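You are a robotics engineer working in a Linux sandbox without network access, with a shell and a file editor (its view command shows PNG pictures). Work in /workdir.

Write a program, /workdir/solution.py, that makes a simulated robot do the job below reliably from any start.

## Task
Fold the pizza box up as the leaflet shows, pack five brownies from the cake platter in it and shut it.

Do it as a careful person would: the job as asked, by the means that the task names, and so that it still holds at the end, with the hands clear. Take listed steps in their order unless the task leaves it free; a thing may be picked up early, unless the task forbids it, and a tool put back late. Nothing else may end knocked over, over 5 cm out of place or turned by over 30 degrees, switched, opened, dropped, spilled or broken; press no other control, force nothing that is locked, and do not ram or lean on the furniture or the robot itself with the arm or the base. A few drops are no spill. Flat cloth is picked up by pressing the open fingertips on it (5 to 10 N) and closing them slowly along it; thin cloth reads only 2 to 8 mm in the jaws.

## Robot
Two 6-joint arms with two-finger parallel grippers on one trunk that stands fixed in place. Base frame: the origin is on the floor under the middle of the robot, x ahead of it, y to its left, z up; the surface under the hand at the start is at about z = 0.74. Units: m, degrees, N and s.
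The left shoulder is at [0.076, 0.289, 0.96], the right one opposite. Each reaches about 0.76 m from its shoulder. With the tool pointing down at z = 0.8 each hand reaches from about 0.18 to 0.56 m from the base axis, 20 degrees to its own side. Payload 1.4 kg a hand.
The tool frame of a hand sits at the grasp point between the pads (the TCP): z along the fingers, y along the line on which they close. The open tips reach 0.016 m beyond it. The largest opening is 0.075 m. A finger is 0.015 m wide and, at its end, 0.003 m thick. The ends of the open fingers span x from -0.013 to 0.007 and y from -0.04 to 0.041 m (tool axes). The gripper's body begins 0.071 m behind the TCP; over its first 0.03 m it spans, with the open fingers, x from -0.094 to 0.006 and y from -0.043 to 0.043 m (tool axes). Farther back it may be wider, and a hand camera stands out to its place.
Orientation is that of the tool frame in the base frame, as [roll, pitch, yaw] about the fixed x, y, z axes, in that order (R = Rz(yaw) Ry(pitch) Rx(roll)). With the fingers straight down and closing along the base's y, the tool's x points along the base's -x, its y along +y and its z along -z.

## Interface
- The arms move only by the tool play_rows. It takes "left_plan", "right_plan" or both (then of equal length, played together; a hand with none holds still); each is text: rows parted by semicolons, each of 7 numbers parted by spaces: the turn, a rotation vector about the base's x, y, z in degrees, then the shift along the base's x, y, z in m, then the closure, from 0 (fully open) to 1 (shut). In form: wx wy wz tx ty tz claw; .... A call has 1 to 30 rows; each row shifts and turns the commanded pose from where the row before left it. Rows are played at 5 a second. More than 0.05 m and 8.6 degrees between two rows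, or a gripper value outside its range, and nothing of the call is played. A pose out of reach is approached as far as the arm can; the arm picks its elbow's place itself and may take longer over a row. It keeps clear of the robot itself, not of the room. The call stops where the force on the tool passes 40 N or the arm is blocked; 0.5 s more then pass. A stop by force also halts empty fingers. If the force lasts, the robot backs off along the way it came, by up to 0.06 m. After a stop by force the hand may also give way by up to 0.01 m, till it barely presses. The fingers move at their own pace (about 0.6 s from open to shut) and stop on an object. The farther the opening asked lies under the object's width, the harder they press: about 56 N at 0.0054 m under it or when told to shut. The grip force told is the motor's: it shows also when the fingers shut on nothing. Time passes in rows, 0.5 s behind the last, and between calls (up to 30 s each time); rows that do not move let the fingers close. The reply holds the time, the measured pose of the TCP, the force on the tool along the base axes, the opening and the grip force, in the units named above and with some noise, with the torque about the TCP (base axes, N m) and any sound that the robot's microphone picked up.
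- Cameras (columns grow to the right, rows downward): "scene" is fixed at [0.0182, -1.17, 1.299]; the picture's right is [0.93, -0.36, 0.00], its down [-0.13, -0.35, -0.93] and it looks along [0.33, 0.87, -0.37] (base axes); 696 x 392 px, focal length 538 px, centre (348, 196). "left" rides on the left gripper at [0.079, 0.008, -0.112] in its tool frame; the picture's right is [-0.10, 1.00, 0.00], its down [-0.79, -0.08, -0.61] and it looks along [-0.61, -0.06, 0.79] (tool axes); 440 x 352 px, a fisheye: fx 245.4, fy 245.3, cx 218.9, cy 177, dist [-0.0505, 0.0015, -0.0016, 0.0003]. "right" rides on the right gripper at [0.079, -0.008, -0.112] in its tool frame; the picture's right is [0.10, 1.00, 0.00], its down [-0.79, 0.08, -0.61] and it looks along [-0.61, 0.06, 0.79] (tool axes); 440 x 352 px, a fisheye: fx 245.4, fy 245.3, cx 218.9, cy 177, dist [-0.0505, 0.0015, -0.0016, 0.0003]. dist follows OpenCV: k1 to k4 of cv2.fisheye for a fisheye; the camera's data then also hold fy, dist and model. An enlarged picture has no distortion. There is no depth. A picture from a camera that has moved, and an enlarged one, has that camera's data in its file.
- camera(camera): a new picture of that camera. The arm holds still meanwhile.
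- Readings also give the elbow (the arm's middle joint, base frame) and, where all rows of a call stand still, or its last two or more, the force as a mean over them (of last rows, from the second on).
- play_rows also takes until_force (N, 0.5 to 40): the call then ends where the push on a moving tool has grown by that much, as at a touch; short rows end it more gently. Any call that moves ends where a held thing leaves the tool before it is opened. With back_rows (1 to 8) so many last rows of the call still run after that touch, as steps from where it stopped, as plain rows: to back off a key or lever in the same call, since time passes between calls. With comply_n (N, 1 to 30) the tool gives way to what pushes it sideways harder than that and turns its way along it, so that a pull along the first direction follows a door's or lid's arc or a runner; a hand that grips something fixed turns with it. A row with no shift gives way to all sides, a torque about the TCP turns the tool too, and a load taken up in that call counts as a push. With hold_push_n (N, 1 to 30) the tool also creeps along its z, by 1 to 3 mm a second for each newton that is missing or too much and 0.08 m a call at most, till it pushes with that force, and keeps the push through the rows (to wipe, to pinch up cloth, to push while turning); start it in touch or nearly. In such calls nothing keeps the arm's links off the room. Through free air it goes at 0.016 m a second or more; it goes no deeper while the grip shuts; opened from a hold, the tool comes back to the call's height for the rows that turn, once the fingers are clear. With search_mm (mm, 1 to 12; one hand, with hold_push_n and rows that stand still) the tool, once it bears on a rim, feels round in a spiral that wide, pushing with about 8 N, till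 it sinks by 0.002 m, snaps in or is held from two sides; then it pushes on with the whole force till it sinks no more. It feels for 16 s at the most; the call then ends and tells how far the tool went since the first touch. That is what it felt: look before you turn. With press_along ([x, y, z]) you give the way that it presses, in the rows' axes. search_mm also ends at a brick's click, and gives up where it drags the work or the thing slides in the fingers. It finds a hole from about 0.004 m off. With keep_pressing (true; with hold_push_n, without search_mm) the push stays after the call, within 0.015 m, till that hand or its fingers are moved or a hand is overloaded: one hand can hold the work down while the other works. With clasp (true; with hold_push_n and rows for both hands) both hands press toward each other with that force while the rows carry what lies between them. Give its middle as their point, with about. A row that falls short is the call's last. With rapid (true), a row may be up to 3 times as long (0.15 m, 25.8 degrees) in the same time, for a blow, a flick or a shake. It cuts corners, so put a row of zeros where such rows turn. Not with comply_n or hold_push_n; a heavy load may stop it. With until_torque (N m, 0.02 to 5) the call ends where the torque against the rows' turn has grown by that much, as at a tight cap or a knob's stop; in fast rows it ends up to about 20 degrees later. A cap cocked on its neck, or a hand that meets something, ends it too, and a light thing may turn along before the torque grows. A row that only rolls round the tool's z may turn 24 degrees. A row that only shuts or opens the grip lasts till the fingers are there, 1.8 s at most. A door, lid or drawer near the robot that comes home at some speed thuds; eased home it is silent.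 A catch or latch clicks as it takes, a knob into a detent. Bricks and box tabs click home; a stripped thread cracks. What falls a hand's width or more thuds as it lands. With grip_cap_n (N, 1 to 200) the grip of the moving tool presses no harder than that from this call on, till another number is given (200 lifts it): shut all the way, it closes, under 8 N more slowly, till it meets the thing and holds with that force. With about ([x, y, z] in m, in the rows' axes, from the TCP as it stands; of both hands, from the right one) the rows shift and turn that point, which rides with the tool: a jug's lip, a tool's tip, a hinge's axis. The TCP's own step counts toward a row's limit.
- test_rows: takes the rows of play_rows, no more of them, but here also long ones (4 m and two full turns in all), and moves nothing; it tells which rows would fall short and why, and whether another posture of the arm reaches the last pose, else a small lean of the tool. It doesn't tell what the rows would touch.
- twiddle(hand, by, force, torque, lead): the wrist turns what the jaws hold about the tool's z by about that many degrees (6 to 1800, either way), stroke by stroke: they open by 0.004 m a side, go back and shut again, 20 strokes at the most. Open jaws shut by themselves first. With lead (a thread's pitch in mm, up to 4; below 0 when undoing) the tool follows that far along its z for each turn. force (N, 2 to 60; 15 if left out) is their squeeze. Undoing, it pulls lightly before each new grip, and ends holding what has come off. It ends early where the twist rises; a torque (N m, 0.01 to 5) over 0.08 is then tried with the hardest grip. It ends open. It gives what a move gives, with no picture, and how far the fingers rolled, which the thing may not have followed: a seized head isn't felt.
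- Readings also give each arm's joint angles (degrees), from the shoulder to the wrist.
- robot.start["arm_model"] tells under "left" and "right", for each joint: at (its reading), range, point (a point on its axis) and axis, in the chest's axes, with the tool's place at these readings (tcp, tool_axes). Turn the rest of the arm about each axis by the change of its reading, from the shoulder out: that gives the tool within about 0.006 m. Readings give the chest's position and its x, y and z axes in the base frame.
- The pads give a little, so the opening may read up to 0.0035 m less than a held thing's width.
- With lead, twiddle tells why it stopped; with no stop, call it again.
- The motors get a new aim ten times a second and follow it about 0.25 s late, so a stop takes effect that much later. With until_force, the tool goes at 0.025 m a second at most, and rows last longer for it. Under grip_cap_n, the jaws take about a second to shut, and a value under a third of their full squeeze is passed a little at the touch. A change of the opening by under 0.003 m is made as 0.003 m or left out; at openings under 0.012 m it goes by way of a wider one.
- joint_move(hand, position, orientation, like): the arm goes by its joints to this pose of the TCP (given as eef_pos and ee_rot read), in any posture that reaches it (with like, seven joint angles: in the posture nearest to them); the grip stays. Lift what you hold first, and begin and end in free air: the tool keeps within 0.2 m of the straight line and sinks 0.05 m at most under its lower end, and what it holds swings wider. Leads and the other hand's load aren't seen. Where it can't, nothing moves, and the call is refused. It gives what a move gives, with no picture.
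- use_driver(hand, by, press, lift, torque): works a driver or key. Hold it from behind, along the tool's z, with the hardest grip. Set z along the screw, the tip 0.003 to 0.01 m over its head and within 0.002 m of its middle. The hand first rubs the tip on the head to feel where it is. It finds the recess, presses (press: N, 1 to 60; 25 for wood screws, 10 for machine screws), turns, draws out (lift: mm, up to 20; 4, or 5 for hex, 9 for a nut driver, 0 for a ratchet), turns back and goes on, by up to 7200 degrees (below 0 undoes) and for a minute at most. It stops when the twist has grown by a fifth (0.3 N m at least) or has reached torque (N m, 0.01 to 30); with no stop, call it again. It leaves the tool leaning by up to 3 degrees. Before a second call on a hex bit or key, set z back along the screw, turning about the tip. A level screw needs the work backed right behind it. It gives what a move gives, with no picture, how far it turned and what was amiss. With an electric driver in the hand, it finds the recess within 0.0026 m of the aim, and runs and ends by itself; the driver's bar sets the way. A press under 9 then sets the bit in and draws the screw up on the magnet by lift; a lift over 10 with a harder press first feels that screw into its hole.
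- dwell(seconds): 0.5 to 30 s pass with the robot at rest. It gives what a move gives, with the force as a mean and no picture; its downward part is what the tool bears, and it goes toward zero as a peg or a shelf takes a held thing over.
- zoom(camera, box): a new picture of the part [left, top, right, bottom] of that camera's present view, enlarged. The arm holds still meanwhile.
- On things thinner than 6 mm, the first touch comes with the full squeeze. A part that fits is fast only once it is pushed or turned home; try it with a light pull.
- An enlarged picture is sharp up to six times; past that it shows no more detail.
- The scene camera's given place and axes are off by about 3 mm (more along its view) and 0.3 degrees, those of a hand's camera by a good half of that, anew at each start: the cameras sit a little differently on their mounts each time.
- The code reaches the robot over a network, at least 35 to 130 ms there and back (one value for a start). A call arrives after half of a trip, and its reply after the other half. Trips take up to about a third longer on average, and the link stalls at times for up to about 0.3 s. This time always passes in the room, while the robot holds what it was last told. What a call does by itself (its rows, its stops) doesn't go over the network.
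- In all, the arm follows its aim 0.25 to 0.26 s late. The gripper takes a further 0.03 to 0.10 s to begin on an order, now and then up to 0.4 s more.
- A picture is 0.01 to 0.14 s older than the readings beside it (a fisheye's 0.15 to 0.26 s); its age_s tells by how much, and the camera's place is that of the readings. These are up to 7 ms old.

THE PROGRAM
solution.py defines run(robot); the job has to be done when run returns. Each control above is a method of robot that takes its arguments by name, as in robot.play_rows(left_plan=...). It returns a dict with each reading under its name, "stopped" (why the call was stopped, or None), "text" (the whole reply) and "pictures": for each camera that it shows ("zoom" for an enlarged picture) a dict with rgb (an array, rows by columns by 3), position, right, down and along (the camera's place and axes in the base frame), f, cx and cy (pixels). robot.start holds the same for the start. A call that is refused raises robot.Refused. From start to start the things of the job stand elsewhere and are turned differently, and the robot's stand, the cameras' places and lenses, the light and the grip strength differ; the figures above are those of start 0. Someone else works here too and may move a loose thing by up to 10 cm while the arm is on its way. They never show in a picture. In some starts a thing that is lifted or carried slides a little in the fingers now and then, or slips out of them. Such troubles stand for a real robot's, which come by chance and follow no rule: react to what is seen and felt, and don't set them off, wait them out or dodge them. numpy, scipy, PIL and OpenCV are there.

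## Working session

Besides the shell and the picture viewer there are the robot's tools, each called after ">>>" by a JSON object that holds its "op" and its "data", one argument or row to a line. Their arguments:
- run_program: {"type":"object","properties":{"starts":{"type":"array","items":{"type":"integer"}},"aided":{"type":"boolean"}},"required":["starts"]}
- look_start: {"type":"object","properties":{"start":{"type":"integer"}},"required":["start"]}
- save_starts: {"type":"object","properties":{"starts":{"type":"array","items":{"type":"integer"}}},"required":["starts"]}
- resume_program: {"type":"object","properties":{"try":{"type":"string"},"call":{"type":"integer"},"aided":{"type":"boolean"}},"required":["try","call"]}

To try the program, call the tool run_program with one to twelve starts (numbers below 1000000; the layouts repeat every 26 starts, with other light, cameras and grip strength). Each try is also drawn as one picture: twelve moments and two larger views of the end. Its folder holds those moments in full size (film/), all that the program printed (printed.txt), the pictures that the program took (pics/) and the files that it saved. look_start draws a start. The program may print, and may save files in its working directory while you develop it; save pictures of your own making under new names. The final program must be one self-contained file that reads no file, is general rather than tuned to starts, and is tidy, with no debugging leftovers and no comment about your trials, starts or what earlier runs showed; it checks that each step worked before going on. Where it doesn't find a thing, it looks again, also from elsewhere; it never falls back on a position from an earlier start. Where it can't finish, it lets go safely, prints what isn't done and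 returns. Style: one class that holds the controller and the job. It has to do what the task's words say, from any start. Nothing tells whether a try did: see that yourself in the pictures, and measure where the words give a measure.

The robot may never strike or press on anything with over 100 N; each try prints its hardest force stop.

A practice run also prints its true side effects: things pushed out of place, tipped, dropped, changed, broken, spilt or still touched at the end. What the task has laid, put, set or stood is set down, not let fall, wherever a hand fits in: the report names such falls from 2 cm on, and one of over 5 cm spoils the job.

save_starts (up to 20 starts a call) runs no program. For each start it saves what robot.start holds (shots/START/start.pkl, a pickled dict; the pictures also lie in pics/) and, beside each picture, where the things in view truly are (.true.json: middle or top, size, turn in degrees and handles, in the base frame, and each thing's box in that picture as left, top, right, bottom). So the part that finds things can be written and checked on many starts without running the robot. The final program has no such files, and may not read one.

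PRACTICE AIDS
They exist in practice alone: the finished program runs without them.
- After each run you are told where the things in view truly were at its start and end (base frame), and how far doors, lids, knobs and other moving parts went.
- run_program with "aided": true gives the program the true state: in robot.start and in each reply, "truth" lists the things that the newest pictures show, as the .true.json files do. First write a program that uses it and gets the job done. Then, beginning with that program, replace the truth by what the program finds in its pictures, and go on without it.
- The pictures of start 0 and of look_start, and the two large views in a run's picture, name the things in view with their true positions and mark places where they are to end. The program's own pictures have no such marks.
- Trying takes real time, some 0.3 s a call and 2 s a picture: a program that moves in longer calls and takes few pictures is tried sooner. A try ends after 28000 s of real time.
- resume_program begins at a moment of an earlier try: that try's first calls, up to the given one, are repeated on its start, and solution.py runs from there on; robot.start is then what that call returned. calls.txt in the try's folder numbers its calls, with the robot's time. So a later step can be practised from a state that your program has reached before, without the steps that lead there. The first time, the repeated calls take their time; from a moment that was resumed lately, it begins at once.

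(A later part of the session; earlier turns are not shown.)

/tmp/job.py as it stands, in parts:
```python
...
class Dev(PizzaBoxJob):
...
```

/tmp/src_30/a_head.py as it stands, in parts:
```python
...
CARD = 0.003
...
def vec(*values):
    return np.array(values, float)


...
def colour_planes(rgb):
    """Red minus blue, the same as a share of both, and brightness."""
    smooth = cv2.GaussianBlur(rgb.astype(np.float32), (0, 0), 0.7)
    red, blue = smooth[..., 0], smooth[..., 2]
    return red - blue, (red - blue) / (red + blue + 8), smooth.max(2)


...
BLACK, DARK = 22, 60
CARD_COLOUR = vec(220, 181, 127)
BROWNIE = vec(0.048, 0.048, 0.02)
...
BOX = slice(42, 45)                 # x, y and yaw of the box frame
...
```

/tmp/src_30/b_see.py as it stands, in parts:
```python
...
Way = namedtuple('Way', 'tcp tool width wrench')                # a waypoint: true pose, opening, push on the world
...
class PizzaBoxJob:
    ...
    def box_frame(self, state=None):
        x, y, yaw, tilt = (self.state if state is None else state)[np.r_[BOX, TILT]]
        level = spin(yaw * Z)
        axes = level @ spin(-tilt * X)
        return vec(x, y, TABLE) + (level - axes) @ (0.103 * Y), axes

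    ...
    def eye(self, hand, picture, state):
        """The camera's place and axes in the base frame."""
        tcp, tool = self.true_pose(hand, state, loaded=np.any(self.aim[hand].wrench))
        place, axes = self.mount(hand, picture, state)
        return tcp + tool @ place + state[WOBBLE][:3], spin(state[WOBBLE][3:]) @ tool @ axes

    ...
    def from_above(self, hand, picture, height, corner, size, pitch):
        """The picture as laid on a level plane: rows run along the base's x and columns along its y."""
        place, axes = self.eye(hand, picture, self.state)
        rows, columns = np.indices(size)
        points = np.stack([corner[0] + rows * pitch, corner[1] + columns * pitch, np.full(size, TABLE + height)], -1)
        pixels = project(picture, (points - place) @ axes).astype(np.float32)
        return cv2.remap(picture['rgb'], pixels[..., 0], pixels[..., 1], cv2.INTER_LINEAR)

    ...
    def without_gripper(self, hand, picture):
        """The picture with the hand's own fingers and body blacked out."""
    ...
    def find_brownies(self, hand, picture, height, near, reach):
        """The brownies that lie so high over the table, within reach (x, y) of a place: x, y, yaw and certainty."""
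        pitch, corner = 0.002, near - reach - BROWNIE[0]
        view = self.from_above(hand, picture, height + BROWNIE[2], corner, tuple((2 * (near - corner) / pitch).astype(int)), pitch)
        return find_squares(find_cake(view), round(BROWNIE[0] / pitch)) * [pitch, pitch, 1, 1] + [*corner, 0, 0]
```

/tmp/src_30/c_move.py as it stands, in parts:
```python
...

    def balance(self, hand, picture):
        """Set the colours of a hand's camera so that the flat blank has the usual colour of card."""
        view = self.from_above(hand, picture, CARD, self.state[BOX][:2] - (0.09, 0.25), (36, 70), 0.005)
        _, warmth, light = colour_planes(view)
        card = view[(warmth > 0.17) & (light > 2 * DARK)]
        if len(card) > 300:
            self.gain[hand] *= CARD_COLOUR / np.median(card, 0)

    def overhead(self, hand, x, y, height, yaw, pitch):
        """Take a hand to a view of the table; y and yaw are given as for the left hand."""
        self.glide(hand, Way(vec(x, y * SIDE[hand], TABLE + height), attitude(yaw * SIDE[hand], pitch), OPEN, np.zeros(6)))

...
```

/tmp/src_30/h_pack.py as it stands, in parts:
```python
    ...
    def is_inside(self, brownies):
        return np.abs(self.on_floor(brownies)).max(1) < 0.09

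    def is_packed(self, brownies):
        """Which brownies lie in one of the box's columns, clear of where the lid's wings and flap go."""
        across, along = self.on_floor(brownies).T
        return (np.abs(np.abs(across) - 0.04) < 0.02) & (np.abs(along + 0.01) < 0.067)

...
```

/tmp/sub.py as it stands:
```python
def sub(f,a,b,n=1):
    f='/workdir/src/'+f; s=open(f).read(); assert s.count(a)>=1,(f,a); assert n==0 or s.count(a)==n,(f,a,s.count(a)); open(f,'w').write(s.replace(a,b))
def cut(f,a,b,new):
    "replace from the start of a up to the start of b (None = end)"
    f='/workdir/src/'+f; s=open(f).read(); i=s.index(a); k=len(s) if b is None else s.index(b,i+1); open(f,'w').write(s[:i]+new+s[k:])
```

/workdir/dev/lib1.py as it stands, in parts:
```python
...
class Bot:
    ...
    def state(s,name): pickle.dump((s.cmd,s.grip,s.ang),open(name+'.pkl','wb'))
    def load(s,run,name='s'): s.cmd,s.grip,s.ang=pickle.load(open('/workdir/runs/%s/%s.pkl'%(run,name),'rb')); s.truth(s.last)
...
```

```bash
cd /tmp; cat pc.py; cat cy.py | head -30; grep -n "def colour_planes" -A10 /workdir/src/a_head.py; grep -n "def from_above" -A10 /workdir/src/b_see.py; ls /workdir/runs | sed 's/_start.*//' | uniq -c | tail -12 | tr '\n' ' '
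```

```text
import sys,json,glob,os; sys.path.insert(0,'/workdir/dev')
from ov import *
def shots(run,st):
    """(call, hand, job, picture) for each camera call"""
    d='/workdir/runs/%s_start%s/'%(run,st)
    T=pickle.load(open(d+'trace.pkl','rb')); S=[pickle.loads(v) for v in pickle.load(open(d+'snaps.pkl','rb')).values()]
    C=[(n,k['camera'],r) for n,name,k,r in T if name=='camera']
    F=sorted(f for f in glob.glob(d+'pics/*.png') if 'scene' not in f); F=F[len(F)-len(C):]
    for (n,h,r),f in zip(C,F):
        s=max((s for s in S if s['n']<n),key=lambda s:s['n'],default=None)
        if s is None or h not in s['gain']: continue
        j=Dev.__new__(Dev); j.__dict__.update(s); j.aim={a:Way(*w) for a,w in s['aim'].items()}; j.out=sys.stdout
        p={k:np.array(v) if isinstance(v,list) else v for k,v in json.load(open(f[:-4]+'.json')).items()}
        p['rgb']=np.clip(cv2.imread(f)[...,::-1]*j.gain[h],0,255).astype(np.uint8)
        yield n,h,j,p
from pc import *
def snapj(run,st,n):
    d='/workdir/runs/%s_start%s/'%(run,st)
    S=[pickle.loads(v) for v in pickle.load(open(d+'snaps.pkl','rb')).values()]
    s=max((s for s in S if s['n']<=n),key=lambda s:s['n'])
    j=Dev.__new__(Dev); j.__dict__.update(s); j.aim={a:Way(*w) for a,w in s['aim'].items()}; j.out=sys.stdout
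    return j
if __name__=='__main__':
    j=snapj('096',64,319); print(j.n, j.state[BOX], j.angle('back wall'), j.angle('lid'), j.state[ARM['right']].round(3))
    hand='right'
    choice=j.easiest([Choice(0.2*abs(p-26)+0.1*p,hand,partial(j.place_ways,h,p,0,j.SLOTS[0])) for h,p in product((90,-90),range(0,46,5))])
    print(choice.phases.args[:3])
    above=choice.phases()[0]; start=j.aim[hand]._replace(width=above.width)
    rim=j.obstacles()
    for share,height in product(np.linspace(0,1,5),(0.045,0.065,0.09,0.12,0.16)):
        w=stack(j.carry_ways(start,above,share,height))
        print(share,height,j.margin(hand,w).round(),j.leeway(w,rim).round())
301:def colour_planes(rgb):
302-    """Red minus blue, the same as a share of both, and brightness."""
303-    smooth = cv2.GaussianBlur(rgb.astype(np.float32), (0, 0), 0.7)
304-    red, blue = smooth[..., 0], smooth[..., 2]
305-    return red - blue, (red - blue) / (red + blue + 8), smooth.max(2)
306-
307-
308-def find_edges(planes, pixels, normals, reach):
309-    """Look along each normal for the step from card to its surroundings: offset, found, and open to view."""
310-    steps = np.arange(-reach - 3, reach + 3.01, 0.5)
311-    lines = pixels[:, None] + steps[:, None] * normals[:, None]
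188:    def from_above(self, hand, picture, height, corner, size, pitch):
189-        """The picture as laid on a level plane: rows run along the base's x and columns along its y."""
190-        place, axes = self.eye(hand, picture, self.state)
191-        rows, columns = np.indices(size)
192-        points = np.stack([corner[0] + rows * pitch, corner[1] + columns * pitch, np.full(size, TABLE + height)], -1)
193-        pixels = project(picture, (points - place) @ axes).astype(np.float32)
194-        return cv2.remap(picture['rgb'], pixels[..., 0], pixels[..., 1], cv2.INTER_LINEAR)
195-
196-    def search(self, hand, picture):
197-        """Guesses of the state, with the box wherever on the table its shape matches the picture best."""
198-        pitch, corner, half = 0.005, vec(-0.3, -0.85), 90
     10 086      12 087       6 088       1 089       1 090       6 091       6 092       1 093       1 094      12 095      12 096      12 097 
```

```bash
cd /tmp; cat > bal2.py <<'E'
from pc import *
from multiprocessing import Pool
TAB=vec(140,134,130)
def raws(run,st):
    d='/workdir/runs/%s_start%s/'%(run,st)
    T=pickle.load(open(d+'trace.pkl','rb')); S=[pickle.loads(v) for v in pickle.load(open(d+'snaps.pkl','rb')).values()]
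    C=[(n,k['camera'],r) for n,name,k,r in T if name=='camera']
    F=sorted(f for f in glob.glob(d+'pics/*.png') if 'scene' not in f); F=F[len(F)-len(C):]
    for (n,h,r),f in zip(C,F):
        s=max((s for s in S if s['n']<n),key=lambda s:s['n'],default=None)
        s2=min((s for s in S if s['n']>n),key=lambda s:s['n'],default=None)
        if s is None: continue
        def mk(s):
            j=Dev.__new__(Dev); j.__dict__.update(s); j.aim={a:Way(*w) for a,w in s['aim'].items()}; j.out=sys.stdout; return j
        p={k:np.array(v) if isinstance(v,list) else v for k,v in json.load(open(f[:-4]+'.json')).items()}
        p['rgb']=cv2.imread(f)[...,::-1].copy()
        yield n,h,mk(s),p,mk(s2) if s2 else None
def app(p,g): return {**p,'rgb':np.clip(p['rgb']*g,0,255).astype(np.uint8)}
def newgain(j,h,p):
    grey=p['rgb'][300:,170:280].mean((0,1)); g=grey.mean()/grey
    view=j.from_above(h,j.without_gripper(h,app(p,g)),CARD,j.state[BOX][:2]-(0.15,0.42),(60,140),0.005)
    _,warmth,light=colour_planes(view)
    card,table=view[(warmth>0.17)&(light>2*DARK)],view[(warmth<0.13)&(light>DARK)]
    tint=TAB/np.median(table,0); gt=g*tint*181/(tint[1]*np.median(card[:,1]))
    return gt,len(card),len(table)
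def one(a):
    run,st=a; G={}; out=[]
    log=open('/workdir/runs/%s_start%s/log.txt'%(run,st)).read()
    looks={int(n) for n in re.findall(r'#(\d+) look_in\S* SEE',log)}
    for n,h,j,p,j2 in raws(run,st):
        if n<3: continue
        if h not in G: G[h]=newgain(j,h,p)
        if n in looks and j2:
            j.state=j2.state; org,ax=j.box_frame(); place,axes=j.eye(h,p,j.state); r=[]
            for g in (j.gain[h],G[h][0]):
                q=app(p,g); view=j.from_above(h,q,0.023,j.state[BOX][:2]-.09,(90,90),.002).astype(float); view=cv2.GaussianBlur(view,(0,0),1)
                ratio=((view[...,1]-view[...,2])/np.maximum(view[...,0]-view[...,2],1))[view[...,0]>60]
                hi=ratio[ratio>np.percentile(ratio,55)]
                f=j.find_brownies(h,q,CARD,j.state[BOX][:2],vec(.11,.11)); f=f[j.is_inside(f)]
                r+=[np.median(hi),np.percentile(ratio,3),j.is_packed(f).sum(),(~j.is_packed(f)).sum(),f[:,3].min() if len(f) else 1]
            out.append((run,st,n,h,*r,*G[h][1:]))
    return out
if __name__=='__main__':
    A=[(run,int(d.split('start')[1])) for run in sys.argv[1:] for d in sorted(glob.glob('/workdir/runs/%s_*'%run))]
    R=[r for o in Pool(8).map(one,A) for r in o]; pickle.dump(R,open('/tmp/bal2.pkl','wb'))
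    M=np.array([r[4:] for r in R],float)
    print(len(R)); 
    for k,nm in ((0,'old'),(5,'new')):
        print(nm,'card ratio',np.percentile(M[:,k],[0,2,10,50,90,98,100]).round(2),'cake',np.percentile(M[:,k+1],[0,2,10,50,90,98,100]).round(2),'minscore',np.percentile(M[:,k+4],[0,2,10,50]).round(2),'astray',M[:,k+3].sum())
    print('counts',M[:,10:].min(0))
    for r in R:
        if r[6:8]!=r[11:13] or r[12]: print(r[:4],np.round(r[4:14],2))
E
time python3 bal2.py 095 096 097
```

```text
0Traceback (most recent call last):
  File "/tmp/bal2.py", line 49, in <module>
    print(nm,'card ratio',np.percentile(M[:,k],[0,2,10,50,90,98,100]).round(2),'cake',np.percentile(M[:,k+1],[0,2,10,50,90,98,100]).round(2),'minscore',np.percentile(M[:,k+4],[0,2,10,50]).round(2),'astray',M[:,k+3].sum())
                                        ~^^^^^
IndexError: too many indices for array: array is 1-dimensional, but 2 were indexed

real	0m10.027s
user	0m17.957s
sys	0m1.101s
```

```bash
cd /tmp; grep -m2 "look_in.*SEE" /workdir/runs/097_start77/log.txt | cut -c1-120; sed -i "s/r'#(\\\\d+) look_in\\\\S\* SEE'/r'#(\\\\d+) [^|\\\\n]*look_in[^|\\\\n]*SEE'/" bal2.py; grep -n "looks=" bal2.py; time python3 bal2.py 095 096 097
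```

```text
#308 t682 look_in:1755  SEE r ok 0.81 183  est 362,118,-0.9 FW~87(89)±1 WT~82(87)±5 IW~95(92)±3 BW~27(24)±3 L~0(3)±5 FL~
#335 t725 look_in:1755  SEE r ok 0.87 197  est 362,118,-1.1 FW~87(90)±1 WT~77(87)±5 IW~96(92)±4 BW~26(24)±3 L~0(3)±5 FL~
29:    looks={int(n) for n in re.findall(r'#(\d+) [^|\n]*look_in[^|\n]*SEE',log)}
178
old card ratio [0.4 0.4 0.5 0.5 0.6 0.6 0.6] cake [0.  0.3 0.3 0.3 0.3 0.4 0.5] minscore [0.5 0.5 0.7 0.8] astray 31.0
new card ratio [0.5 0.5 0.5 0.5 0.5 0.6 0.6] cake [0.  0.3 0.3 0.3 0.3 0.3 0.5] minscore [0.5 0.6 0.7 0.8] astray 3.0
counts [3903. 1167.]
('095', 54, 362, 'left') [0.5 0.3 4.  1.  0.8 0.5 0.3 4.  1.  0.8]
('095', 58, 402, 'left') [0.5 0.3 4.  1.  0.7 0.5 0.3 4.  1.  0.8]
('096', 64, 330, 'right') [0.6 0.4 0.  1.  0.5 0.5 0.4 0.  1.  0.5]
('097', 77, 404, 'left') [0.4 0.3 3.  6.  0.5 0.5 0.3 5.  0.  0.7]
('097', 77, 424, 'left') [0.4 0.3 3.  4.  0.5 0.5 0.3 4.  0.  0.6]
('097', 77, 439, 'left') [0.5 0.3 4.  2.  0.6 0.5 0.3 4.  0.  0.6]
('097', 77, 457, 'left') [0.4 0.3 3.  4.  0.5 0.5 0.3 4.  0.  0.7]
('097', 77, 475, 'left') [0.4 0.3 3.  5.  0.5 0.5 0.3 4.  0.  0.7]
('097', 77, 495, 'left') [0.4 0.3 3.  7.  0.5 0.5 0.3 4.  0.  0.7]
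real	0m19.038s
user	0m36.659s
sys	0m0.525s
```

```bash
cd /workdir; cat > /tmp/p1.py <<'E'
exec(open('/tmp/sub.py').read())
cut('c_move.py','    def balance(','    def overhead(','''    def balance(self, hand, picture):
        """Set the colours of a hand's camera so that the table round the flat blank is grey and the blank as light as usual."""
        view = self.from_above(hand, self.without_gripper(hand, picture), CARD, self.state[BOX][:2] - (0.15, 0.42), (60, 140), 0.005)
        _, warmth, light = colour_planes(view)
        card, table = view[(warmth > 0.17) & (light > 2 * DARK)], view[(warmth < 0.13) & (light > DARK)]
        if min(len(card), len(table)) > 300:
            tint = TABLE_TINT / np.median(table, 0)
            self.gain[hand] *= tint / tint[1] * CARD_GREEN / np.median(card[:, 1])

''')
sub('a_head.py','CARD_COLOUR = vec(220, 181, 127)','TABLE_TINT, CARD_GREEN = vec(140, 134, 130), 181')
E
python3 /tmp/p1.py; grep -n CARD_COLOUR src/*.py dev/*.py dev/rep/*.py; cat src/e_two.py
```

```text
    # ------------------------------------------------------------ lifting a panel off the table

    def pinch_way(self, hinge, along, tool, lean=0.0, width=None, press=0, up=0.0, squeeze=0.0):
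        """The jaws are astride of a panel that lies nearly flat, with the inner fingertip on the panel's parent."""
        panel, (breadth, span, _) = PANELS[hinge], PINCH[hinge]
        width, inset = width or min(span + 0.012, OPEN), span - breadth * cos(self.angle(hinge))
        spot = panel.hinge + along * np.abs(cross(panel.outward, Z)) - inset * panel.outward + (CARD + up) * Z
        return self.way(spot, turn(cross(panel.outward, Z), lean) @ tool, width - squeeze,
                        TIP - np.sign(tool[:, 1] @ panel.outward) * (width / 2 + 0.001) * Y,
                        -press * (Z + 0.1 * (lean > 3) * panel.outward))

    def pinch_phases(self, hinge, along, tool):
        """Waypoints to come over a flat panel, to press beside its crease, and to come away after leaning over."""
        at, (_, span, lean) = partial(self.pinch_way, hinge, along, tool), PINCH[hinge]
        return [[at(up=0.085), at(up=0.012)], [at(up=up) for up in (0.008, 0.004, 0)] + [at(press=press) for press in (4, 9, 14)],
                [at(lean, span, 7)], [at(lean, press=3), at(lean, up=0.006), at(17, up=0.03), at(up=0.085)]]

    def pinch(self, choice):
        """Lift a panel's edge: catch it with the outer fingertip, and lean the hand over on the inner one.
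        Tells whether the edge stayed in the jaws."""
        hand, (above, down, ease, away), (hinge, _, tool) = choice.hand, choice.phases(), choice.phases.args
        at, rest, (breadth, span, lean) = partial(self.pinch_way, *choice.phases.args), self.angle(hinge), PINCH[hinge]
        press, crease = 22, cross(PANELS[hinge].outward, Z)
        self.settle({hand: above[1:]}, 0.0025)
        self.move({hand: down}, still=1)
        tilt = -2.2 * 0.07 / span - np.degrees(self.in_box(hand, TIP)[1][2, 1]) * np.sign(tool[:, 1] @ PANELS[hinge].outward)
        self.move({hand: [at(tilt / 2, press=14), at(tilt, press=15), at(tilt, press=19), at(tilt, press=press)]})
        for _ in range(4):                                 # tilt on till the outer finger, too, bears on the table
            if self.reading[hand + '_ft_torque'] @ self.box_frame()[1] @ crease < -0.29 * span * self.reading[hand + '_contact_force'][2]:
                tilt -= 1.1
                self.move({hand: [at(tilt, press=press)]})
        self.move({hand: [at(tilt, span, press, squeeze=0.013 if hinge in SIDES else 0.005)]}, still=2, grip_cap_n=14)
        inset, share = self.width(hand) - breadth * cos(rest), np.linspace(0, 1, 10)[1:]
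        height = np.minimum(breadth * sin(rest) + inset * sin(lean * share), 0.8 * breadth)
        widths, squeezes = inset * cos(lean * share) + np.sqrt(breadth ** 2 - height ** 2), 0.008 + 0.012 * share
        self.move({hand: [at(lean * part, width, press, squeeze=squeeze) for part, width, squeeze in zip(share, widths, squeezes)]},
                  step=0.05, still=15, grip_cap_n=14)
        held = self.reading[hand + '_gripper_force'] > 6 if hinge in SIDES else self.width(hand) > widths[-1] - squeezes[-1] + 0.005
        self.settle({hand: ease + away}, 0.03, grip_cap_n=200)
        self.disturb(0.004, 1.5)
        if hinge == 'near side' and not held:              # its angle hardly shows from straight above
            hand = 'right'
            self.overhead(hand, max(self.state[BOX][0] - 0.13, 0.28), 0.13 - self.state[BOX][1], 0.22, 0, -6)
            self.expect(hinge, rest + 12, 16)
        else:
            self.expect(hinge, *((max(rest + 3, 19), 3) if held else (max(rest, 7), 4.9)))
        self.look(hand)
        return held

    # ------------------------------------------------------------ the sides

    @staticmethod
    def side_choices(phases, side, pitches=(0, 12, 25)):
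        """Ways to work on a side: with either hand, somewhere along it, the tool leaning toward the hand's own side."""
        return [Choice(15 * abs(along) + 0.08 * pitch + (yaw == 90 * SIDE[hand]), hand,
                       partial(phases, side, along, turn(X, -SIDE[hand] * pitch) @ attitude(yaw)))
                for hand, along, yaw, pitch in product(HANDS, (0, 0.035, -0.035, 0.07, -0.07), (90, -90), pitches)]

    def side_way(self, side, along, tool, angle, depth, moment=0, press=2):
        """The shut jaws hold a side at an angle, their tips so far from its crease."""
        panel = PANELS[side]
        swing = turn(cross(panel.outward, Z), angle - 90)
        way = self.way(panel.hinge + along * Y + CARD / 2 * Z + depth * swing[:, 2], swing @ tool, 0, force=-press * Z)
        return way._replace(wrench=way.wrench + np.r_[NONE, moment * self.box_frame()[1] @ cross(panel.outward, Z)])

    def grip_phases(self, side, along, tool):
        """Waypoints to come astride of a side whose edge is off the table, and to shut the jaws, which stands it up."""
        panel, rest = PANELS[side], self.angle(side)
        edge, height = SIDE_HEIGHT * cos(rest) + 0.01, np.clip(SIDE_HEIGHT * sin(rest) - 0.019, 0.004, 0.02)
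        bear = np.interp(rest, (30, 60), (6, 0))

        def at(share, up=0.0, press=0):
            width = share * min(edge + 0.02, OPEN)
            return self.way(panel.hinge + along * Y + (0.003 + share * (edge - 0.003)) * panel.outward + (height + up) * Z,
                            turn(cross(Z, panel.outward), 4 * share) @ tool, width,
                            TIP + np.sign(tool[:, 1] @ panel.outward) * width / 2 * Y, -press * Z)

        return [[at(1, 0.09), at(1, 0.04), at(1)], [at(share, press=bear) for share in np.linspace(7 / 8, 0, 8)]
                + [self.side_way(side, along, tool, 90, height + 0.004, press=bear)]]

    def twist_side_phases(self, side, along, tool, depth=0.02):
        """Waypoints to turn a gripped side over till its ears meet the floor, and to stand it up again."""
        at = partial(self.side_way, side, along, tool, depth=depth)
        return [[at(angle, moment=np.interp(angle, (90, 125, 150), (0.1, 0.25, 0.5))) for angle in np.linspace(90, 150, 7)],
                [at(angle) for angle in (130, 110, 90)]]

    def grip_side(self, choice):
        """Take hold of a side and tell whether that worked."""
        hand, (above, shut) = choice.hand, choice.phases()
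        self.settle({hand: above[1:2]}, 0.003)
        self.move({hand: above[2:]}, step=0.02, still=1)
        self.move({hand: shut[:-1]}, grip_cap_n=30)
        self.move({hand: shut[-1:]}, still=2, grip_cap_n=200)
        self.disturb(0.006, 2)
        if self.layers(hand) == 1:
            self.aim[hand] = self.side_way(*choice.phases.args, 90, self.depth(hand))._replace(wrench=shut[-1].wrench)
            self.move({hand: [self.side_way(*choice.phases.args, 90, self.depth(hand))]})
            return True
        self.release(hand)
        self.expect(choice.phases.args[0], self.angle(choice.phases.args[0]) + 10, 12)
        return False

    def depth(self, hand):
        """How far the fingertips are over the crease of the upright side that they grip."""
        return self.in_box(hand, TIP)[0][2] - CARD / 2

    def layers(self, hand):
        """How many layers of card a hand's shut jaws hold."""
        return np.searchsorted([0.001, 0.0036, 0.009], self.width(hand))

    def twist_side(self, side, then):
        """Grip a side, turn it over so far that it springs back upright, and leave the box ready for what comes then."""
        places, effort = self.places()
        grips = [grip for grip in self.side_choices(self.grip_phases, side) if self.plan([grip])[0] > -8] or self.side_choices(self.grip_phases, side)
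        twists = [grip._replace(phases=partial(self.twist_side_phases, *grip.phases.args)) for grip in grips]
        twist = self.plan(twists, places, effort)[1]
        grip = self.arrange([grips[twists.index(twist)]._replace(cost=-8)])
        if self.grip_side(grip):
            depth = self.depth(grip.hand)
            self.take_along(grip.hand, [twist])
            over, back = twist.phases(depth=depth)
            self.move({grip.hand: over}, still=3)
            self.move({grip.hand: back}, still=1)
            self.expect(side, 80, 4)
            if self.layers(grip.hand) == 1:
                self.take_along(grip.hand, then)
            else:
                self.expect(side, 65, 18)
            self.release(grip.hand)
            for ear in EARS:
                if PANELS[ear].parent == side:
                    self.expect(ear, -5, 4)
        self.look(grip.hand)

    def fold_sides(self):
        """The side comes first whose edge is best within reach, and that lets the other one be brought there."""
        sides = SIDES[::1 if self.table_edge < 0.205 else -1]
        pinches = [self.side_choices(self.pinch_phases, side, (0,)) for side in sides]
        for side, choices, then in zip(sides, pinches, (pinches[1], self.wall_choices())):
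            for _ in range(12):
                if self.angle(side) < 16:
                    self.pinch(self.arrange(choices))
                elif self.angle(side) < 71:
                    self.twist_side(side, then)
            if self.angle(side) < 66:
                raise GiveUp('the %s does not stay up' % side)

    # ------------------------------------------------------------ the ears

    def posed(self, name, angles):
        """Rotation and shift that take a panel from the flat blank into the box frame, with some hinges at these angles."""
        folds = self.state[FOLDS].copy()
        folds[[HINGES.index(hinge) for hinge in angles]] = np.radians(list(angles.values()))
        return (part[NAMES.index(name)] for part in fold_blank(folds))

    def behind(self, hinge, angle, tool, lever, off, push, along=0):
        """The waypoint at which the shut fingers touch the back of a panel, so far from its crease."""
        panel, (rotation, shift) = PANELS[hinge], self.posed(hinge, {hinge: angle})
        tip, back = rotation @ (panel.hinge + lever * panel.outward + along * Y) + shift, -rotation[:, 2]
        tip[2] = max(tip[2] + np.interp(angle, (-10, 30), (0.008, 0)), 0.02)
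        normals, distances = finger_faces(0)
        edge = (RIM_POINT[RIM_PANEL == NAMES.index(hinge)] @ rotation.T + shift - tip) @ tool + TIP
        rates = normals @ (back @ tool)
        crossings = (edge @ normals.T - distances) / np.where(np.abs(rates) < 1e-6, 1e-6, rates)
        enter, leave = np.where(rates > -1e-6, crossings, -1).max(1), np.where(rates > -1e-6, 1, crossings).min(1)
        clear = max([np.abs(back @ tool) @ vec(0.008, 0.003, 0), *leave[leave > enter]])
        return self.way(tip + (clear + CARD / 2 + off) * back, tool, 0, force=-push * back)

    def flatten_phases(self, side, pitch, yaw):
        """Waypoints to come down behind a standing side, to push it nearly flat onto the floor, and to let it rise."""
        start, (end, press), panel = self.angle(side), SIDE_PUSH, PANELS[side]
        tool, slant = turn(X, 10) @ attitude(yaw), 8 * (side == 'far side')

        def at(angle, off=0.0, load=0):
            swing = turn(cross(panel.outward, Z), angle)
            spot = np.interp(angle, (125, 150), (0.037, 0.044)) * panel.outward - (CARD / 2 + off) * Z
            return self.way(panel.hinge + vec(0, -0.04, CARD / 2) + swing @ spot,
                            turn(Y, np.interp(angle, (90, 140), (-pitch, slant))) @ tool, 0, TIP + 0.008 * panel.outward,
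                            load * (np.interp(angle, (start, 125, 143), (0.5, 4, 9)) * swing[:, 2] - np.interp(angle, (135, end), (0, press)) * Z))

        down = self.behind(side, start - 5, turn(Y, -pitch) @ tool, 0.046, 0.007, 0, -0.04)
        return [[lifted(down, 0.06), lifted(down, 0.03), down], [at(angle, load=1) for angle in np.linspace(start, end, 9)],
                [at(135, 0.002), at(110, 0.01), at(90, 0.018)]]

    def flatten_side(self, side):
        """A side that was turned over in the jaws still leans outward: push it farther, so that it rests upright."""
        choices = [Choice(0.15 * pitch + 0.03 * abs(yaw), 'right', partial(self.flatten_phases, side, pitch, yaw), True)
                   for pitch, yaw in product((0, 12, 24), (0, -25, 25))]
        above, over, back = self.arrange(choices).phases()
        self.settle({'right': above[1:2]}, 0.004)
        self.move({'right': above[2:] + over}, step=0.02, still=SET)
        self.settle({'right': back + [lifted(back[-1], 0.05)]}, 0.03)
        self.disturb(0.003, 1)
        self.expect(side, 92, 4)
        for ear in EARS:
            if PANELS[ear].parent == side:
                self.expect(ear, -32, 12)
        self.look('right')

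    def flatten_sides(self):
        for side in SIDES:
            self.flatten_side(side)

    def ear_phases(self, ear, pitch):
        """Waypoints to come down behind an ear, to push it right over, and to let it spring back."""
        start, sense, end = self.angle(ear), np.sign(PANELS[ear].hinge[:2]).prod(), EAR_PUSH[ear.split()[1]]

        def at(angle, off=0.0, push=0.0):
            yaw = np.interp(angle, (-25, 5, 30, 150), (0, -25, -25, 5) if 'near' in ear else (0, 0, 0, 25))
            lever = min(np.interp(angle, (70, 130), (0.054, 0.049)), np.interp(angle - start, (-4, 0, 25), (0.026, 0.042, 0.054)))
            return self.behind(ear, angle, turn(Y, -pitch) @ attitude(sense * yaw), lever, off, push)

        down = at(start - np.clip(2 * self.doubt(ear), 4, 20), 0.009)
        return [[lifted(down, 0.08), lifted(down, 0.04), down],
                [at(angle, push=np.interp(angle - start, (0, 30, 190), (0.3, 0.9, 1.9))) for angle in np.linspace(start, end, end // 12)],
                [at(0.85 * end, 0.003), at(0.7 * end, 0.006), at(0.58 * end, 0.009), lifted(at(0.58 * end, 0.009), 0.08)]]

    def fold_ear(self, ear):
        """Push an ear in with one hand, while the other holds the box down."""
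        hand = 'left' if 'front' in ear else 'right'
        if hand in self.bracing:
            self.let_go()
        choices = [Choice(0.15 * pitch, hand, partial(self.ear_phases, ear, pitch), True) for pitch in (0, 12, 24)]
        above, over, back = self.arrange(choices).phases()
        self.settle({hand: above[1:2]}, 0.004)
        self.move({hand: above[2:] + over}, step=0.025, still=SET)
        self.settle({hand: back}, 0.03)
        self.disturb(0.003, 1)
        self.expect(PANELS[ear].parent, self.angle(PANELS[ear].parent) + 2, 4.5)
        self.expect(ear, EAR_PUSH[ear.split()[1]] / 2, 22)
        self.look(hand)

    def fold_ears(self):
        for ear in EARS * 3:
            if self.angle(ear) < 0.4 * EAR_PUSH[ear.split()[1]]:
                self.fold_ear(ear)
        if min(map(self.angle, EARS)) < 45:
            raise GiveUp('an ear does not stay folded in')

    def inspect(self, guesses):
        """Look at the whole box from above, and measure the hinges that have a guess (angle, spread) anew."""
        self.let_go()
        self.glide('left', self.way(vec(0, 0.13, 0.15), attitude(-80), OPEN))
        for hinge, guess in guesses.items():
            self.expect(hinge, *guess)
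        picture = self.look('left')
        for hinge in guesses:
            if self.doubt(hinge) > 5:
                self.expect(hinge, self.angle(hinge), 4.5)
        return picture
```

```bash
cd /workdir; cat src/g_lid.py; sed -n 75,184p src/d_job.py
```

```text
    # ------------------------------------------------------------ the back wall and the lid

    # For a panel as the blank lies flat: a point of its crease, the jaws astride of it, the corner of the jaws
    # that is nearest to the crease, and how far from the crease that corner grips.
    ASTRIDE = {
        'far wing': (vec(0.092, -0.308, 0), turn(Z, 24) @ attitude(roll=90), vec(0.007, 0, 0.016), 0.025),
        'near wing': (vec(-0.092, -0.308, 0), turn(Z, -24) @ turn(Y, 180) @ attitude(roll=90), vec(0.007, 0, 0.016), 0.025),
        'flap': (vec(0, -0.3457, 0), turn(Z, -25) @ attitude(roll=90), vec(0.002, 0, 0.016), 0.014),
    }

    WALL_GRIP = 28                                         # a harder grip would squeeze the wall's tabs out of their slots

    def jaw_way(self, hinge, raised, twist, width, off=0.0, up=0.0, bent=None, pull=0):
        """The jaws are astride of a panel of the lid, which is twisted so far; off and up take them away from it."""
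        crease, tool, lead, reach = self.ASTRIDE[hinge]
        rotation, shift = self.posed('lid', {'back wall': raised, 'lid': self.angle('lid') if bent is None else bent})
        swing = turn(cross(PANELS[hinge].outward, Z), twist)
        return self.way(rotation @ (crease + reach * swing @ PANELS[hinge].outward + up * Z) + shift, rotation @ swing @ tool,
                        width, lead + off * Z, -pull * rotation[:, 1], lead)

    def wall_grip(self, height=17, width=0.0, press=0):
        """The left hand's jaws are astride of the front wall, their tips so many mm up; it may hold the box down."""
        return self.way(vec(-16, 98, height) / 1000, attitude(), width, force=-press * Z, at=TIP - 0.06 * Y * (press > 5))

    def twist_phases(self, hinge, raised, bend):
        """Waypoints to grip a panel of the raised lid, to twist it over and back to where it rests, and to let go."""
        rest, settled = self.angle('back wall'), 0.6 * bend - 6
        first = 28 * (hinge == 'near wing')
        return [[self.jaw_way(hinge, rest, first, OPEN, 0.085, 0.04), self.jaw_way(hinge, rest, first, OPEN, 0.08)],
                [self.jaw_way(hinge, rest, first, 0.065)], [self.jaw_way(hinge, rest, first, 0)],
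                [self.jaw_way(hinge, rest + (raised - rest) * min(2 * share, 1), first + share * (bend - first), 0)
                 for share in np.linspace(0, 1, 11)],
                [self.jaw_way(hinge, raised + share * (rest - raised), bend + share * (settled - bend), 0) for share in (0.25, 0.5, 0.75, 1)],
                [self.jaw_way(hinge, rest, settled, 0.025, off) for off in (0, 0.04, 0.08)]]

    def take_box(self, height=17, opening=0.045):
        """Grip the front wall with the left hand."""
        for _ in range(3):
            self.glide('left', self.wall_grip(100, opening))
            self.look('left')
            if self.settle({'left': [self.wall_grip(65, opening)]}, 0.003):
                self.move({'left': [self.wall_grip(height, opening)]}, step=0.02)
                self.move({'left': [self.wall_grip(height)]}, still=4, grip_cap_n=self.WALL_GRIP)
                self.holding = self.holds_wall()
                if self.holding:
                    return
                self.leave_box(height, opening)
        raise GiveUp('the front wall cannot be gripped')

    def leave_box(self, height=17, opening=0.04):
        self.bracing.clear()
        self.holding = False
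        self.settle({'left': [self.wall_grip(height), self.wall_grip(height, opening), self.wall_grip(75, opening)]}, 0.03, step=0.02, grip_cap_n=200)
        self.disturb(0.002, 0.5)

    def hold_still(self, press, height=17):
        """Have the left hand, which grips the front wall, bear down on the table."""
        self.move({'left': [self.wall_grip(height), self.wall_grip(height, press=press)]}, step=0.012)
        self.bracing.add('left')

    def present(self, x, y, yaw, tilt):
        """Take the box that the left hand grips to a place, and stand it there, tipped on its front edge."""
        for _ in range(3):
            self.bracing.clear()
            self.state[TILT] = np.radians(max(tilt, 7))
            ways = [lifted(self.wall_grip(), 0.008)]
            self.state[BOX] = x, y, np.radians(yaw)
            self.settle({'left': ways + [lifted(self.wall_grip(), 0.008)]}, 0.004, step=0.025)
            self.reset(TILT, np.radians(tilt), np.radians(2 * (tilt > 0)))
            self.hold_still(3 if tilt else 14)
            self.disturb(0.006, 2)
            if self.holds_wall():
                return
            self.reset(TILT, 0, 0)
            self.leave_box()
            self.disturb(0.02, 6)
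            self.take_box()
        raise GiveUp('the box slips out of the hand')

    def stand_back(self, x, y, height, tool=None):
        """Take the right hand in a straight line to a place that is clear of the lid."""
        self.settle({'right': [Way(vec(x, y, TABLE + height), self.aim['right'].tool if tool is None else tool, OPEN, np.zeros(6))]},
                    0.03, step=0.05)

    def peer(self, way):
        self.settle({'right': self.over_the_box('right', way) if self.angle('back wall') < 10 else [way]}, 0.01, step=0.05)
        self.observe('right', self.snap('right'))

    def twist(self, hinge, raised, bend):
        """Grip a panel of the lid and bend it over."""
        for _ in range(3):
            self.peer(self.twist_phases(hinge, raised, bend)[0][0])
            near, around, grip, twist, back, away = self.twist_phases(hinge, raised, bend)
            self.settle({'right': near[1:] + around}, 0.004)
            self.move({'right': grip}, still=2, grip_cap_n=200)
            if self.layers('right') != 1:
                self.move({'right': around + near[1:]}, step=0.02)
                self.expect('back wall', self.angle('back wall'), 7)
                continue
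            self.move({'right': twist}, step=0.02, still=SET)
            held = self.layers('right') > 0
            self.move({'right': back + away}, step=0.02)
            self.expect(hinge, *((0.6 * bend - 6, 6) if held else (35, 20)))
            self.expect('back wall', self.angle('back wall'), 5)
            self.expect('lid', self.angle('lid'), 3)
            if held:
                return
        raise GiveUp('the %s cannot be gripped' % hinge)

    def lid_way(self, across, pitch, raised, bent, along, lean, off=0.0, push=0.0):
        """The shut fingers touch the lid's outer face, so far along it from its hinge."""
        rotation, shift = self.posed('lid', {'back wall': raised, 'lid': bent})
        spot, yaw = vec(across, -0.1525 - along, -CARD / 2 - 0.002 - off), np.interp(lean, (40, 70), (0, -20))
        return self.way(rotation @ spot + shift, turn(X, self.state[TILT] * 180 / np.pi) @ turn(Y, -pitch) @ attitude(yaw, roll=lean), 0,
                        force=push * (rotation[:, 2] + 0.5 * rotation[:, 1] * (bent < 60)))

    RISE = ((45, 0, 0.165, 72), (62, 3, 0.16, 70), (80, 8, 0.15, 68), (92, 17, 0.14, 64))     # as lid_way takes them

    def raise_back_wall(self, x):
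        """Tip the box, put a finger under its lid, let the box down again and push the lid upright."""
        at = partial(self.lid_way, -0.02, 0)
        for _ in range(3):
            self.glide('right', Way(vec(0.36, -0.33, TABLE + 0.26), attitude(-35, roll=72), 0, np.zeros(6)), 0.03)
            self.present(x, 0.16, 0, 32)
            raised = max(self.angle('back wall') - 4, -4)
            self.settle({'right': [at(raised, -2, along, 72, 0.035) for along in (0.275, 0.2)]}, 0.006, step=0.04)
            plans = {hand: [] for hand in HANDS}
            for tilt in np.linspace(32, 0, 6):
                self.reset(TILT, np.radians(tilt), 0)
                plans['left'].append(self.wall_grip(press=3))
                plans['right'].append(at(max(38 - 1.2 * tilt, raised), 0, 0.185, 72))
            self.move(plans, step=0.015)
            self.hold_still(14)
            self.move({'right': [at(*step, push=1) for step in self.RISE]}, step=0.02, still=2)
            self.settle({'right': [at(*step) for step in self.RISE[::-1]] + [at(24, 0, along, 72, 0.02) for along in (0.18, 0.235)]},
                        0.03, step=0.03)
            self.stand_back(0.33, -0.25, 0.32, attitude(-25, roll=50))
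            self.disturb(0.006, 2)
            self.expect('lid', -1, 2)
            self.expect('back wall', 24, 10)
            self.observe('right', self.snap('right'))
            if self.angle('back wall') > 14:
                return
        raise GiveUp('the back wall does not stay up')

    def fold_lid(self):
        """With the box in the left hand, crease the back wall, the wings and the flap."""
        x = np.clip(0.355, self.table_edge + 0.04, self.platter_edge - 0.14)
        self.take_box()
        self.raise_back_wall(x)
        self.present(x, 0.3, -22, 14)
        self.twist('far wing', 28, 168)
        self.stand_back(x - 0.065, -0.08, 0.31)
        self.present(x, 0.25, -10, 13)
        self.twist('near wing', 30, 168)
        self.stand_back(0.33, -0.24, 0.32, attitude(-25, roll=60))
        self.present(x, 0.14, 8, 6)
        self.twist('flap', 20, 135)
        self.stand_back(0.36, -0.33, 0.26, attitude(-25, roll=70))
        self.present(max(0.302, self.platter_edge - 0.274), 0.12, 0, 0)
        self.leave_box()
        self.expect('back wall', 24, 7)
        self.expect('lid', -3, 7)
        self.press_wall()
                    margin = np.minimum(margin, self.reach(OTHER[choice.hand], [self.brace_way(OTHER[choice.hand])], places))
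                scores = np.minimum(np.minimum(margin, 12), 3 * margin) - choice.cost - effort
                best = max(best, (scores.max(), choice, places[scores.argmax()]), key=lambda entry: entry[0])
        return best

    def arrange(self, choices):
        """Pick one of the choices, move the box to where that is in reach, and bring the hands to their posts."""
        if not choices[0].braced:
            self.let_go()
        for attempt in range(5):
            score, choice, place = self.plan(choices)
            if score < -4 - 3 * attempt or self.room(place[None])[0] < -10 - 15 * attempt:
                self.let_go()
                self.make_way(choices)
                continue
            self.glide(choice.hand, choice.phases()[0][0])
            self.look(choice.hand)
            if np.linalg.norm((self.state[BOX] - place) * [1, 1, 0.2]) > 0.025:
                self.let_go()
            elif not choice.braced or self.bracing or self.brace(OTHER[choice.hand]):
                return choice
        raise GiveUp('the box cannot be brought to where it can be worked on')

    def make_way(self, choices):
        """Move the box to where one of the choices is in reach: by a side that is up, or else with a finger on it."""
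        handles = [side for side in SIDES if self.angle(side) > 40]
        target = self.plan(choices, *self.places(bool(handles)))[2]
        movers = ([choice for side in handles for choice in self.side_choices(self.grip_phases, side)] if handles else
                  [Choice(0.1 * pitch + 20 * np.hypot(*spot), hand, partial(self.drag_phases, vec(*spot, CARD), turn(X, -SIDE[hand] * pitch) @ attitude(pitch=pitch)))
                   for hand, spot, pitch in product(HANDS, product((0, -0.05, 0.05), (0, -0.06, 0.06)), (0, 12, 24))])
        mover = self.plan([choice._replace(cost=choice.cost + self.strain(choice.hand, choice.phases()[1][-1], target[None])[0])
                           for choice in movers])[1]
        self.glide(mover.hand, mover.phases()[0][0])
        self.look(mover.hand)
        if not handles:
            self.drag(mover, target)
        elif self.grip_side(mover):
            self.take_along(mover.hand, choices)
            self.release(mover.hand)
        self.look(mover.hand)

    def strain(self, hand, way, places):
        """A cost for the places that a hand can barely follow the box to."""
        return 2 * np.maximum(6 - self.reach(hand, [way], places), 0)

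    def take_along(self, hand, choices):
        """Slide the box that a hand grips to the best place for one of the choices, and tell which that is."""
        places, effort = self.places()
        _, choice, place = self.plan(choices, places, effort + self.strain(hand, self.aim[hand], places))
        if np.any(place != self.state[BOX]):
            self.slide(hand, place)
        return choice

    def slide(self, hand, place):
        """Slide the box that a hand grips to a place. The hand goes a little farther, since the box holds it back."""
        shift = (place - self.state[BOX]) * [1, 1, 0]
        path = np.linspace(self.state[BOX], place + 0.004 * shift / (np.linalg.norm(shift) + 0.002), 4)[1:]
        self.move({hand: [self.carried(self.aim[hand], stop) for stop in path]}, step=0.02, still=1)
        self.state[BOX] = place
        self.disturb(0.004, 2)

    def release(self, hand):
        """Open the jaws a little and lift them off the standing panel that they grip."""
        way = self.aim[hand]._replace(width=0.03, wrench=np.zeros(6))
        self.settle({hand: [way, way._replace(tcp=way.tcp - 0.04 * way.tool[:, 2]), lifted(way, 0.085)]}, 0.03)
        self.disturb(0.002, 1)

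    def drag_phases(self, spot, tool):
        """Waypoints to come over a spot of the box's floor, and to press on it with the shut fingers."""
        at = partial(self.way, tool=tool, width=0)
        return [[at(spot + up * Z) for up in (0.1, 0.02)],
                [at(spot + up * Z) for up in (0.012, 0.006, 0)] + [at(spot, force=-press * Z) for press in (3, 6, 10)]]

    def drag(self, choice, place):
        """Slide the flat blank to a place with a finger on it."""
        hand, (above, down) = choice.hand, choice.phases()
        self.settle({hand: above}, 0.01)
        self.move({hand: down})
        start, shift = self.true_pose(hand, loaded=True)[0], np.r_[(place - self.state[BOX])[:2], 0]
        pull = 5.5 * shift / (np.linalg.norm(shift) + 0.002) - 10 * Z
        pulling = down[-1]._replace(wrench=np.r_[pull, cross(down[-1].tool @ TIP, pull)])
        self.move({hand: [pulling, pulling._replace(tcp=pulling.tcp + 1.08 * shift)]}, step=0.014, still=2)
        end = pulling._replace(tcp=self.true_pose(hand, loaded=True)[0], wrench=0.5 * down[-1].wrench)
        self.settle({hand: [end, lifted(end, 0.006), lifted(end, 0.11)._replace(width=OPEN)]}, 0.03)
        self.state[BOX][:2] += (end.tcp - start)[:2]
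        self.disturb(0.008, 4)

    def brace_way(self, hand):
        return self.way(vec(-0.015, 0.078 * SIDE[hand], CARD), attitude(roll=-18 * SIDE[hand]), 0, force=-20 * Z)

    def brace(self, hand):
        """Hold the box's floor down with a hand's shut fingers. Tells whether they got there."""
        way = self.brace_way(hand)
        if self.settle({hand: self.over_the_box(hand, lifted(way, 0.02))}, 0.008, step=0.06, by_joints=True):
            self.move({hand: [lifted(way, height) for height in (0.012, 0.006, 0)]
                       + [way._replace(wrench=share * way.wrench) for share in (0.15, 0.35, 0.65, 1)]})
            self.bracing.add(hand)
            self.disturb(0.002, 0.5)
            if self.reading[hand + '_contact_force'][2] < 10:
                self.let_go()
            self.observe(OTHER[hand], self.snap(OTHER[hand]))
        return hand in self.bracing

    def let_go(self):
        """Lift the hand that holds the box down, if one does."""
        for hand in self.bracing:
            way = self.aim[hand]._replace(tcp=self.true_pose(hand, loaded=True)[0])
            self.settle({hand: [self.aim[hand]._replace(wrench=0.4 * way.wrench), lifted(way, 0.006), lifted(way, 0.1)]}, 0.03)
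            self.disturb(0.002, 0.5)
        self.bracing.clear()
```

```bash
cd /workdir; cat src/f_wall.py | sed -n 1,157p | grep -n -E "def |inspect|ear" ; sed -n '/def stand_front_wall/,/def roll_phases/p' src/f_wall.py | head -40; sed -n '/def press_wall/,$p' src/f_wall.py; grep -n "EAR_PUSH\b.*=\|SIDE_PUSH.*=\|^SET" src/a_head.py; for r in 095 096 097; do for d in runs/${r}_*; do echo -n "$(basename $d | sed s/_start/_/) "; grep -E "MARK stage(3|4|5|6)" $d/log.txt | while read l; do echo -n "| $(echo $l | grep -oE '(nBE|fBE|nS|fS)=-?[0-9]+' | sort | sed -E 's/.*=//' | tr '\n' ' ')"; done; echo; done; done
```

```text
4:    def wall_way(self, y, z, lean, width, push=0, lift=0, finger=-1):
9:    def stand_way(self, raised, slope, width=0.0, off=0.0, push=0.0):
15:    def heel_way(self, z, width, press=0, pitch=-27):
19:    def stand_phases(self):
28:    def roll_phases(self):
32:    def wall_choices(self):
35:    def lift_inner_wall(self):
41:    def stand_front_wall(self):
61:            self.inspect({'front wall': (5, 6), 'inner wall': (20, 20)})
64:    def inner_tip(self):
68:    def stroke(self, steps, step=0.012, still=1, **options):
71:    def roll(self):
72:        """Roll the front wall over the ears. Tells whether its two layers have met."""
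76:        self.stroke(OVER, 0.008)                           # lay the inner wall on the ears
78:            self.stroke(PRESS, 0.008)                      # pressed down, the ears stand the sides upright
81:                self.stroke(EASE)                          # relieved, the ears spring back against it
92:    def thrust(self, width, cap):
97:    def seat_wall(self):
104:    def lock(self):
118:    def press_phases(self, across, yaw):
120:        def at(up, press=0):
125:    def press_wall(self):
131:        above, near, *down, thrust = choice.phases()
132:        self.settle({'left': [near]}, 0.002)
136:        self.settle({'left': [down[1], near, above]}, 0.03, step=0.02)
139:    def holds_wall(self):
142:    def fold_front_wall(self):
155:            self.inspect(dict(zip(WALL, ((55, 14), (20, 10), (70, 25)))))
    def stand_front_wall(self):
        """Crease the inner wall, grip it, and lift the front wall by it till that stays off the table."""
        for _ in range(4):
            if self.angle('inner wall') + self.angle('wall top') + self.angle('front wall') < 14:
                self.lift_inner_wall()
            self.arrange([Choice(0, 'left', lambda: self.stand_phases() + self.roll_phases(), True)])
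            come, hook, around, grip, lift, away = self.stand_phases()
            self.settle({'left': come}, 0.002)
            self.move({'left': hook}, step=0.012)
            self.move({'left': around}, step=0.025, still=1)
            self.move({'left': grip}, still=3, grip_cap_n=20)
            held = self.layers('left') == 1
            if held:
                self.move({'left': lift}, step=0.012, still=10)
                held = self.layers('left') == 1
                self.move({'left': away}, step=0.02, grip_cap_n=200)
            if held:
                return
            self.settle({'left': around[:-3:-1]}, 0.03, grip_cap_n=200)
            self.disturb(0.003, 1)
            self.inspect({'front wall': (5, 6), 'inner wall': (20, 20)})
        raise GiveUp('the front wall does not come off the table')

    def inner_tip(self):
        """Where the left hand's inner fingertip is in the box frame, in mm."""
        return 1000 * self.in_box('left', TIP - self.width('left') / 2 * Y)[0]

    def stroke(self, steps, step=0.012, still=1, **options):
        self.move({'left': [self.wall_way(*values) for values in steps]}, step, still, **options)

    def roll(self):
        """Roll the front wall over the ears. Tells whether its two layers have met."""
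        self.settle({'left': self.roll_phases()[0]}, 0.003, step=0.025)
        self.stroke(RAISE, still=SET)                      # get under the front wall and stand it up
        self.stroke(SHIFT, 0.02, 0)
        self.stroke(OVER, 0.008)                           # lay the inner wall on the ears
        for _ in range(4):
            self.stroke(PRESS, 0.008)                      # pressed down, the ears stand the sides upright
            if self.inner_tip()[2] > 40:
                self.stroke(HOLD)                          # the outer finger pins them there with the front wall
    def press_wall(self):
        """Press the locked wall's top flat again, after the box was handled by it."""
        choice = self.easiest([Choice(60 * abs(across), 'left', partial(self.press_phases, across, yaw))
                               for across, yaw in product((0, 0.03, 0.06, -0.03), (90, -90))], False)
        self.glide('left', choice.phases()[0])
        self.observe('left', self.snap('left'))
        above, near, *down, thrust = choice.phases()
        self.settle({'left': [near]}, 0.002)
        self.move({'left': down}, step=0.012, still=2)
        self.move({'left': [thrust]}, step=0.1)
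        self.move({'left': down[-1:]}, step=0.015, still=SET)
        self.settle({'left': [down[1], near, above]}, 0.03, step=0.02)
        self.disturb(0.002, 0.5)

    def holds_wall(self):
        return 0.0065 < self.width('left') < 0.0108

    def fold_front_wall(self):
        self.clicks = 0
        self.stand_front_wall()
        for _ in range(4):
            if self.roll():
                self.lock()
            self.settle({'left': [self.aim['left']._replace(width=0.027, wrench=np.zeros(6)), self.heel_way(100, 27, pitch=0)]},
                        0.03, grip_cap_n=200)
            self.disturb(0.003, 1)
            if self.clicks >= 2:
                for hinge in SIDES + EARS[2:] + WALL:
                    self.expect(hinge, 89.5, 2)
                return
            self.inspect(dict(zip(WALL, ((55, 14), (20, 10), (70, 25)))))
            self.arrange([Choice(0, 'left', self.roll_phases, True)])
        raise GiveUp('the front wall does not lock')
220:SET = 25                                                   # rows that a crease is held for, so that it takes a set
221:SIDE_PUSH = 158, 13                                        # how far and how hard the sides are pushed
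222:EAR_PUSH = {'back': 164, 'front': 128}                     # how far the ears are pushed; they spring back about half way
095_52 | -41 94 -42 94 | 99 83 94 92 | 98 82 94 91 | 98 91 92 91 
095_53 | -33 92 -41 94 | 96 82 96 91 | 96 80 95 90 | 96 90 91 90 
095_54 | -42 94 -42 94 | 97 81 93 90 | 96 91 93 91 | 96 91 93 91 
095_55 | -36 92 -41 94 | 99 83 93 92 | 98 90 93 90 | 98 90 91 90 
095_56 | -42 94 -41 93 | 97 84 97 91 | 97 91 97 91 | 97 91 97 90 
095_57 | -34 92 -41 93 | 96 80 94 91 | 95 81 94 91 | 95 91 92 90 
095_58 | -36 92 -41 94 | 98 86 94 91 | 98 82 94 91 | 98 91 93 91 
095_59 | -36 92 -42 94 | 98 82 97 90 | 97 81 97 90 | 97 90 94 90 
095_60 | -34 92 -41 94 | 98 88 93 91 | 97 91 93 91 | 97 91 92 90 
095_61 | -32 91 -41 94 | 97 81 96 91 | 97 81 96 89 | 97 89 93 89 
095_62 | -33 91 -42 94 | 100 81 97 91 | 100 91 97 91 | 100 90 97 91 
095_63 
096_64 | -34 92 -40 93 | 98 80 99 91 | 98 91 98 91 | 98 91 96 90 
096_65 | -42 94 -41 93 | 98 84 97 90 | 97 91 96 91 | 97 91 92 90 
096_66 | -41 94 -42 94 | 99 82 94 91 | 98 82 93 91 | 98 91 91 90 
096_67 | -42 94 -42 93 | 98 81 96 92 | 97 82 96 90 | 97 90 95 90 
096_68 | -28 89 -43 94 | 99 81 95 91 | 99 88 94 91 | 99 90 90 91 
096_69 | -30 91 -39 92 | 98 81 94 90 | 98 82 94 91 | 98 91 92 90 
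096_70 | -38 93 -42 94 | 96 87 100 92 | 95 82 100 91 | 95 91 94 90 
096_71 | -34 92 -41 93 | 97 83 95 92 | 97 83 94 91 | 97 91 91 90 
096_73 | -37 93 -41 94 | 98 83 98 91 | 98 90 98 90 | 98 90 96 90 
096_74 | -35 92 -43 94 | 99 86 93 91 | 99 91 93 91 | 99 91 90 90 
096_75 | -35 92 -42 94 | 95 81 97 91 | 95 82 97 90 | 95 90 95 90 
096_76 | -35 92 -41 94 | 97 85 98 90 | 97 91 97 91 | 97 91 96 90 
097_61 | -34 92 -41 94 | 98 81 94 92 | 97 80 94 91 | 97 91 90 90 
097_63 | -41 94 -40 93 | 98 84 94 92 | 98 91 94 91 | 98 91 91 90 
097_64 | -40 93 -12 86 | 101 82 82 87 | 101 82 82 89 | 101 89 80 89 
097_68 | -34 92 -42 94 | 98 79 93 91 | 97 79 93 90 | 97 90 90 90 
097_71 | -35 92 -42 94 | 97 84 92 92 | 96 82 92 90 | 96 90 90 90 
097_77 | -39 93 -42 94 | 100 84 97 92 | 100 83 97 91 | 100 91 97 91 
097_78 | -36 92 -41 94 | 97 85 95 92 | 96 91 95 91 | 96 91 93 90 
097_79 | -34 92 -41 94 | 96 82 94 90 | 96 82 94 90 | 96 90 90 90 
097_80 | -37 93 -41 94 | 98 84 95 91 | 97 82 94 91 
097_81 | -39 93 -42 94 | 98 84 94 92 | 98 81 94 91 | 98 91 91 90 
097_82 
097_84 | -38 93 -41 94 | 99 83 95 91 | 98 90 94 90 | 98 90 91 90 
```

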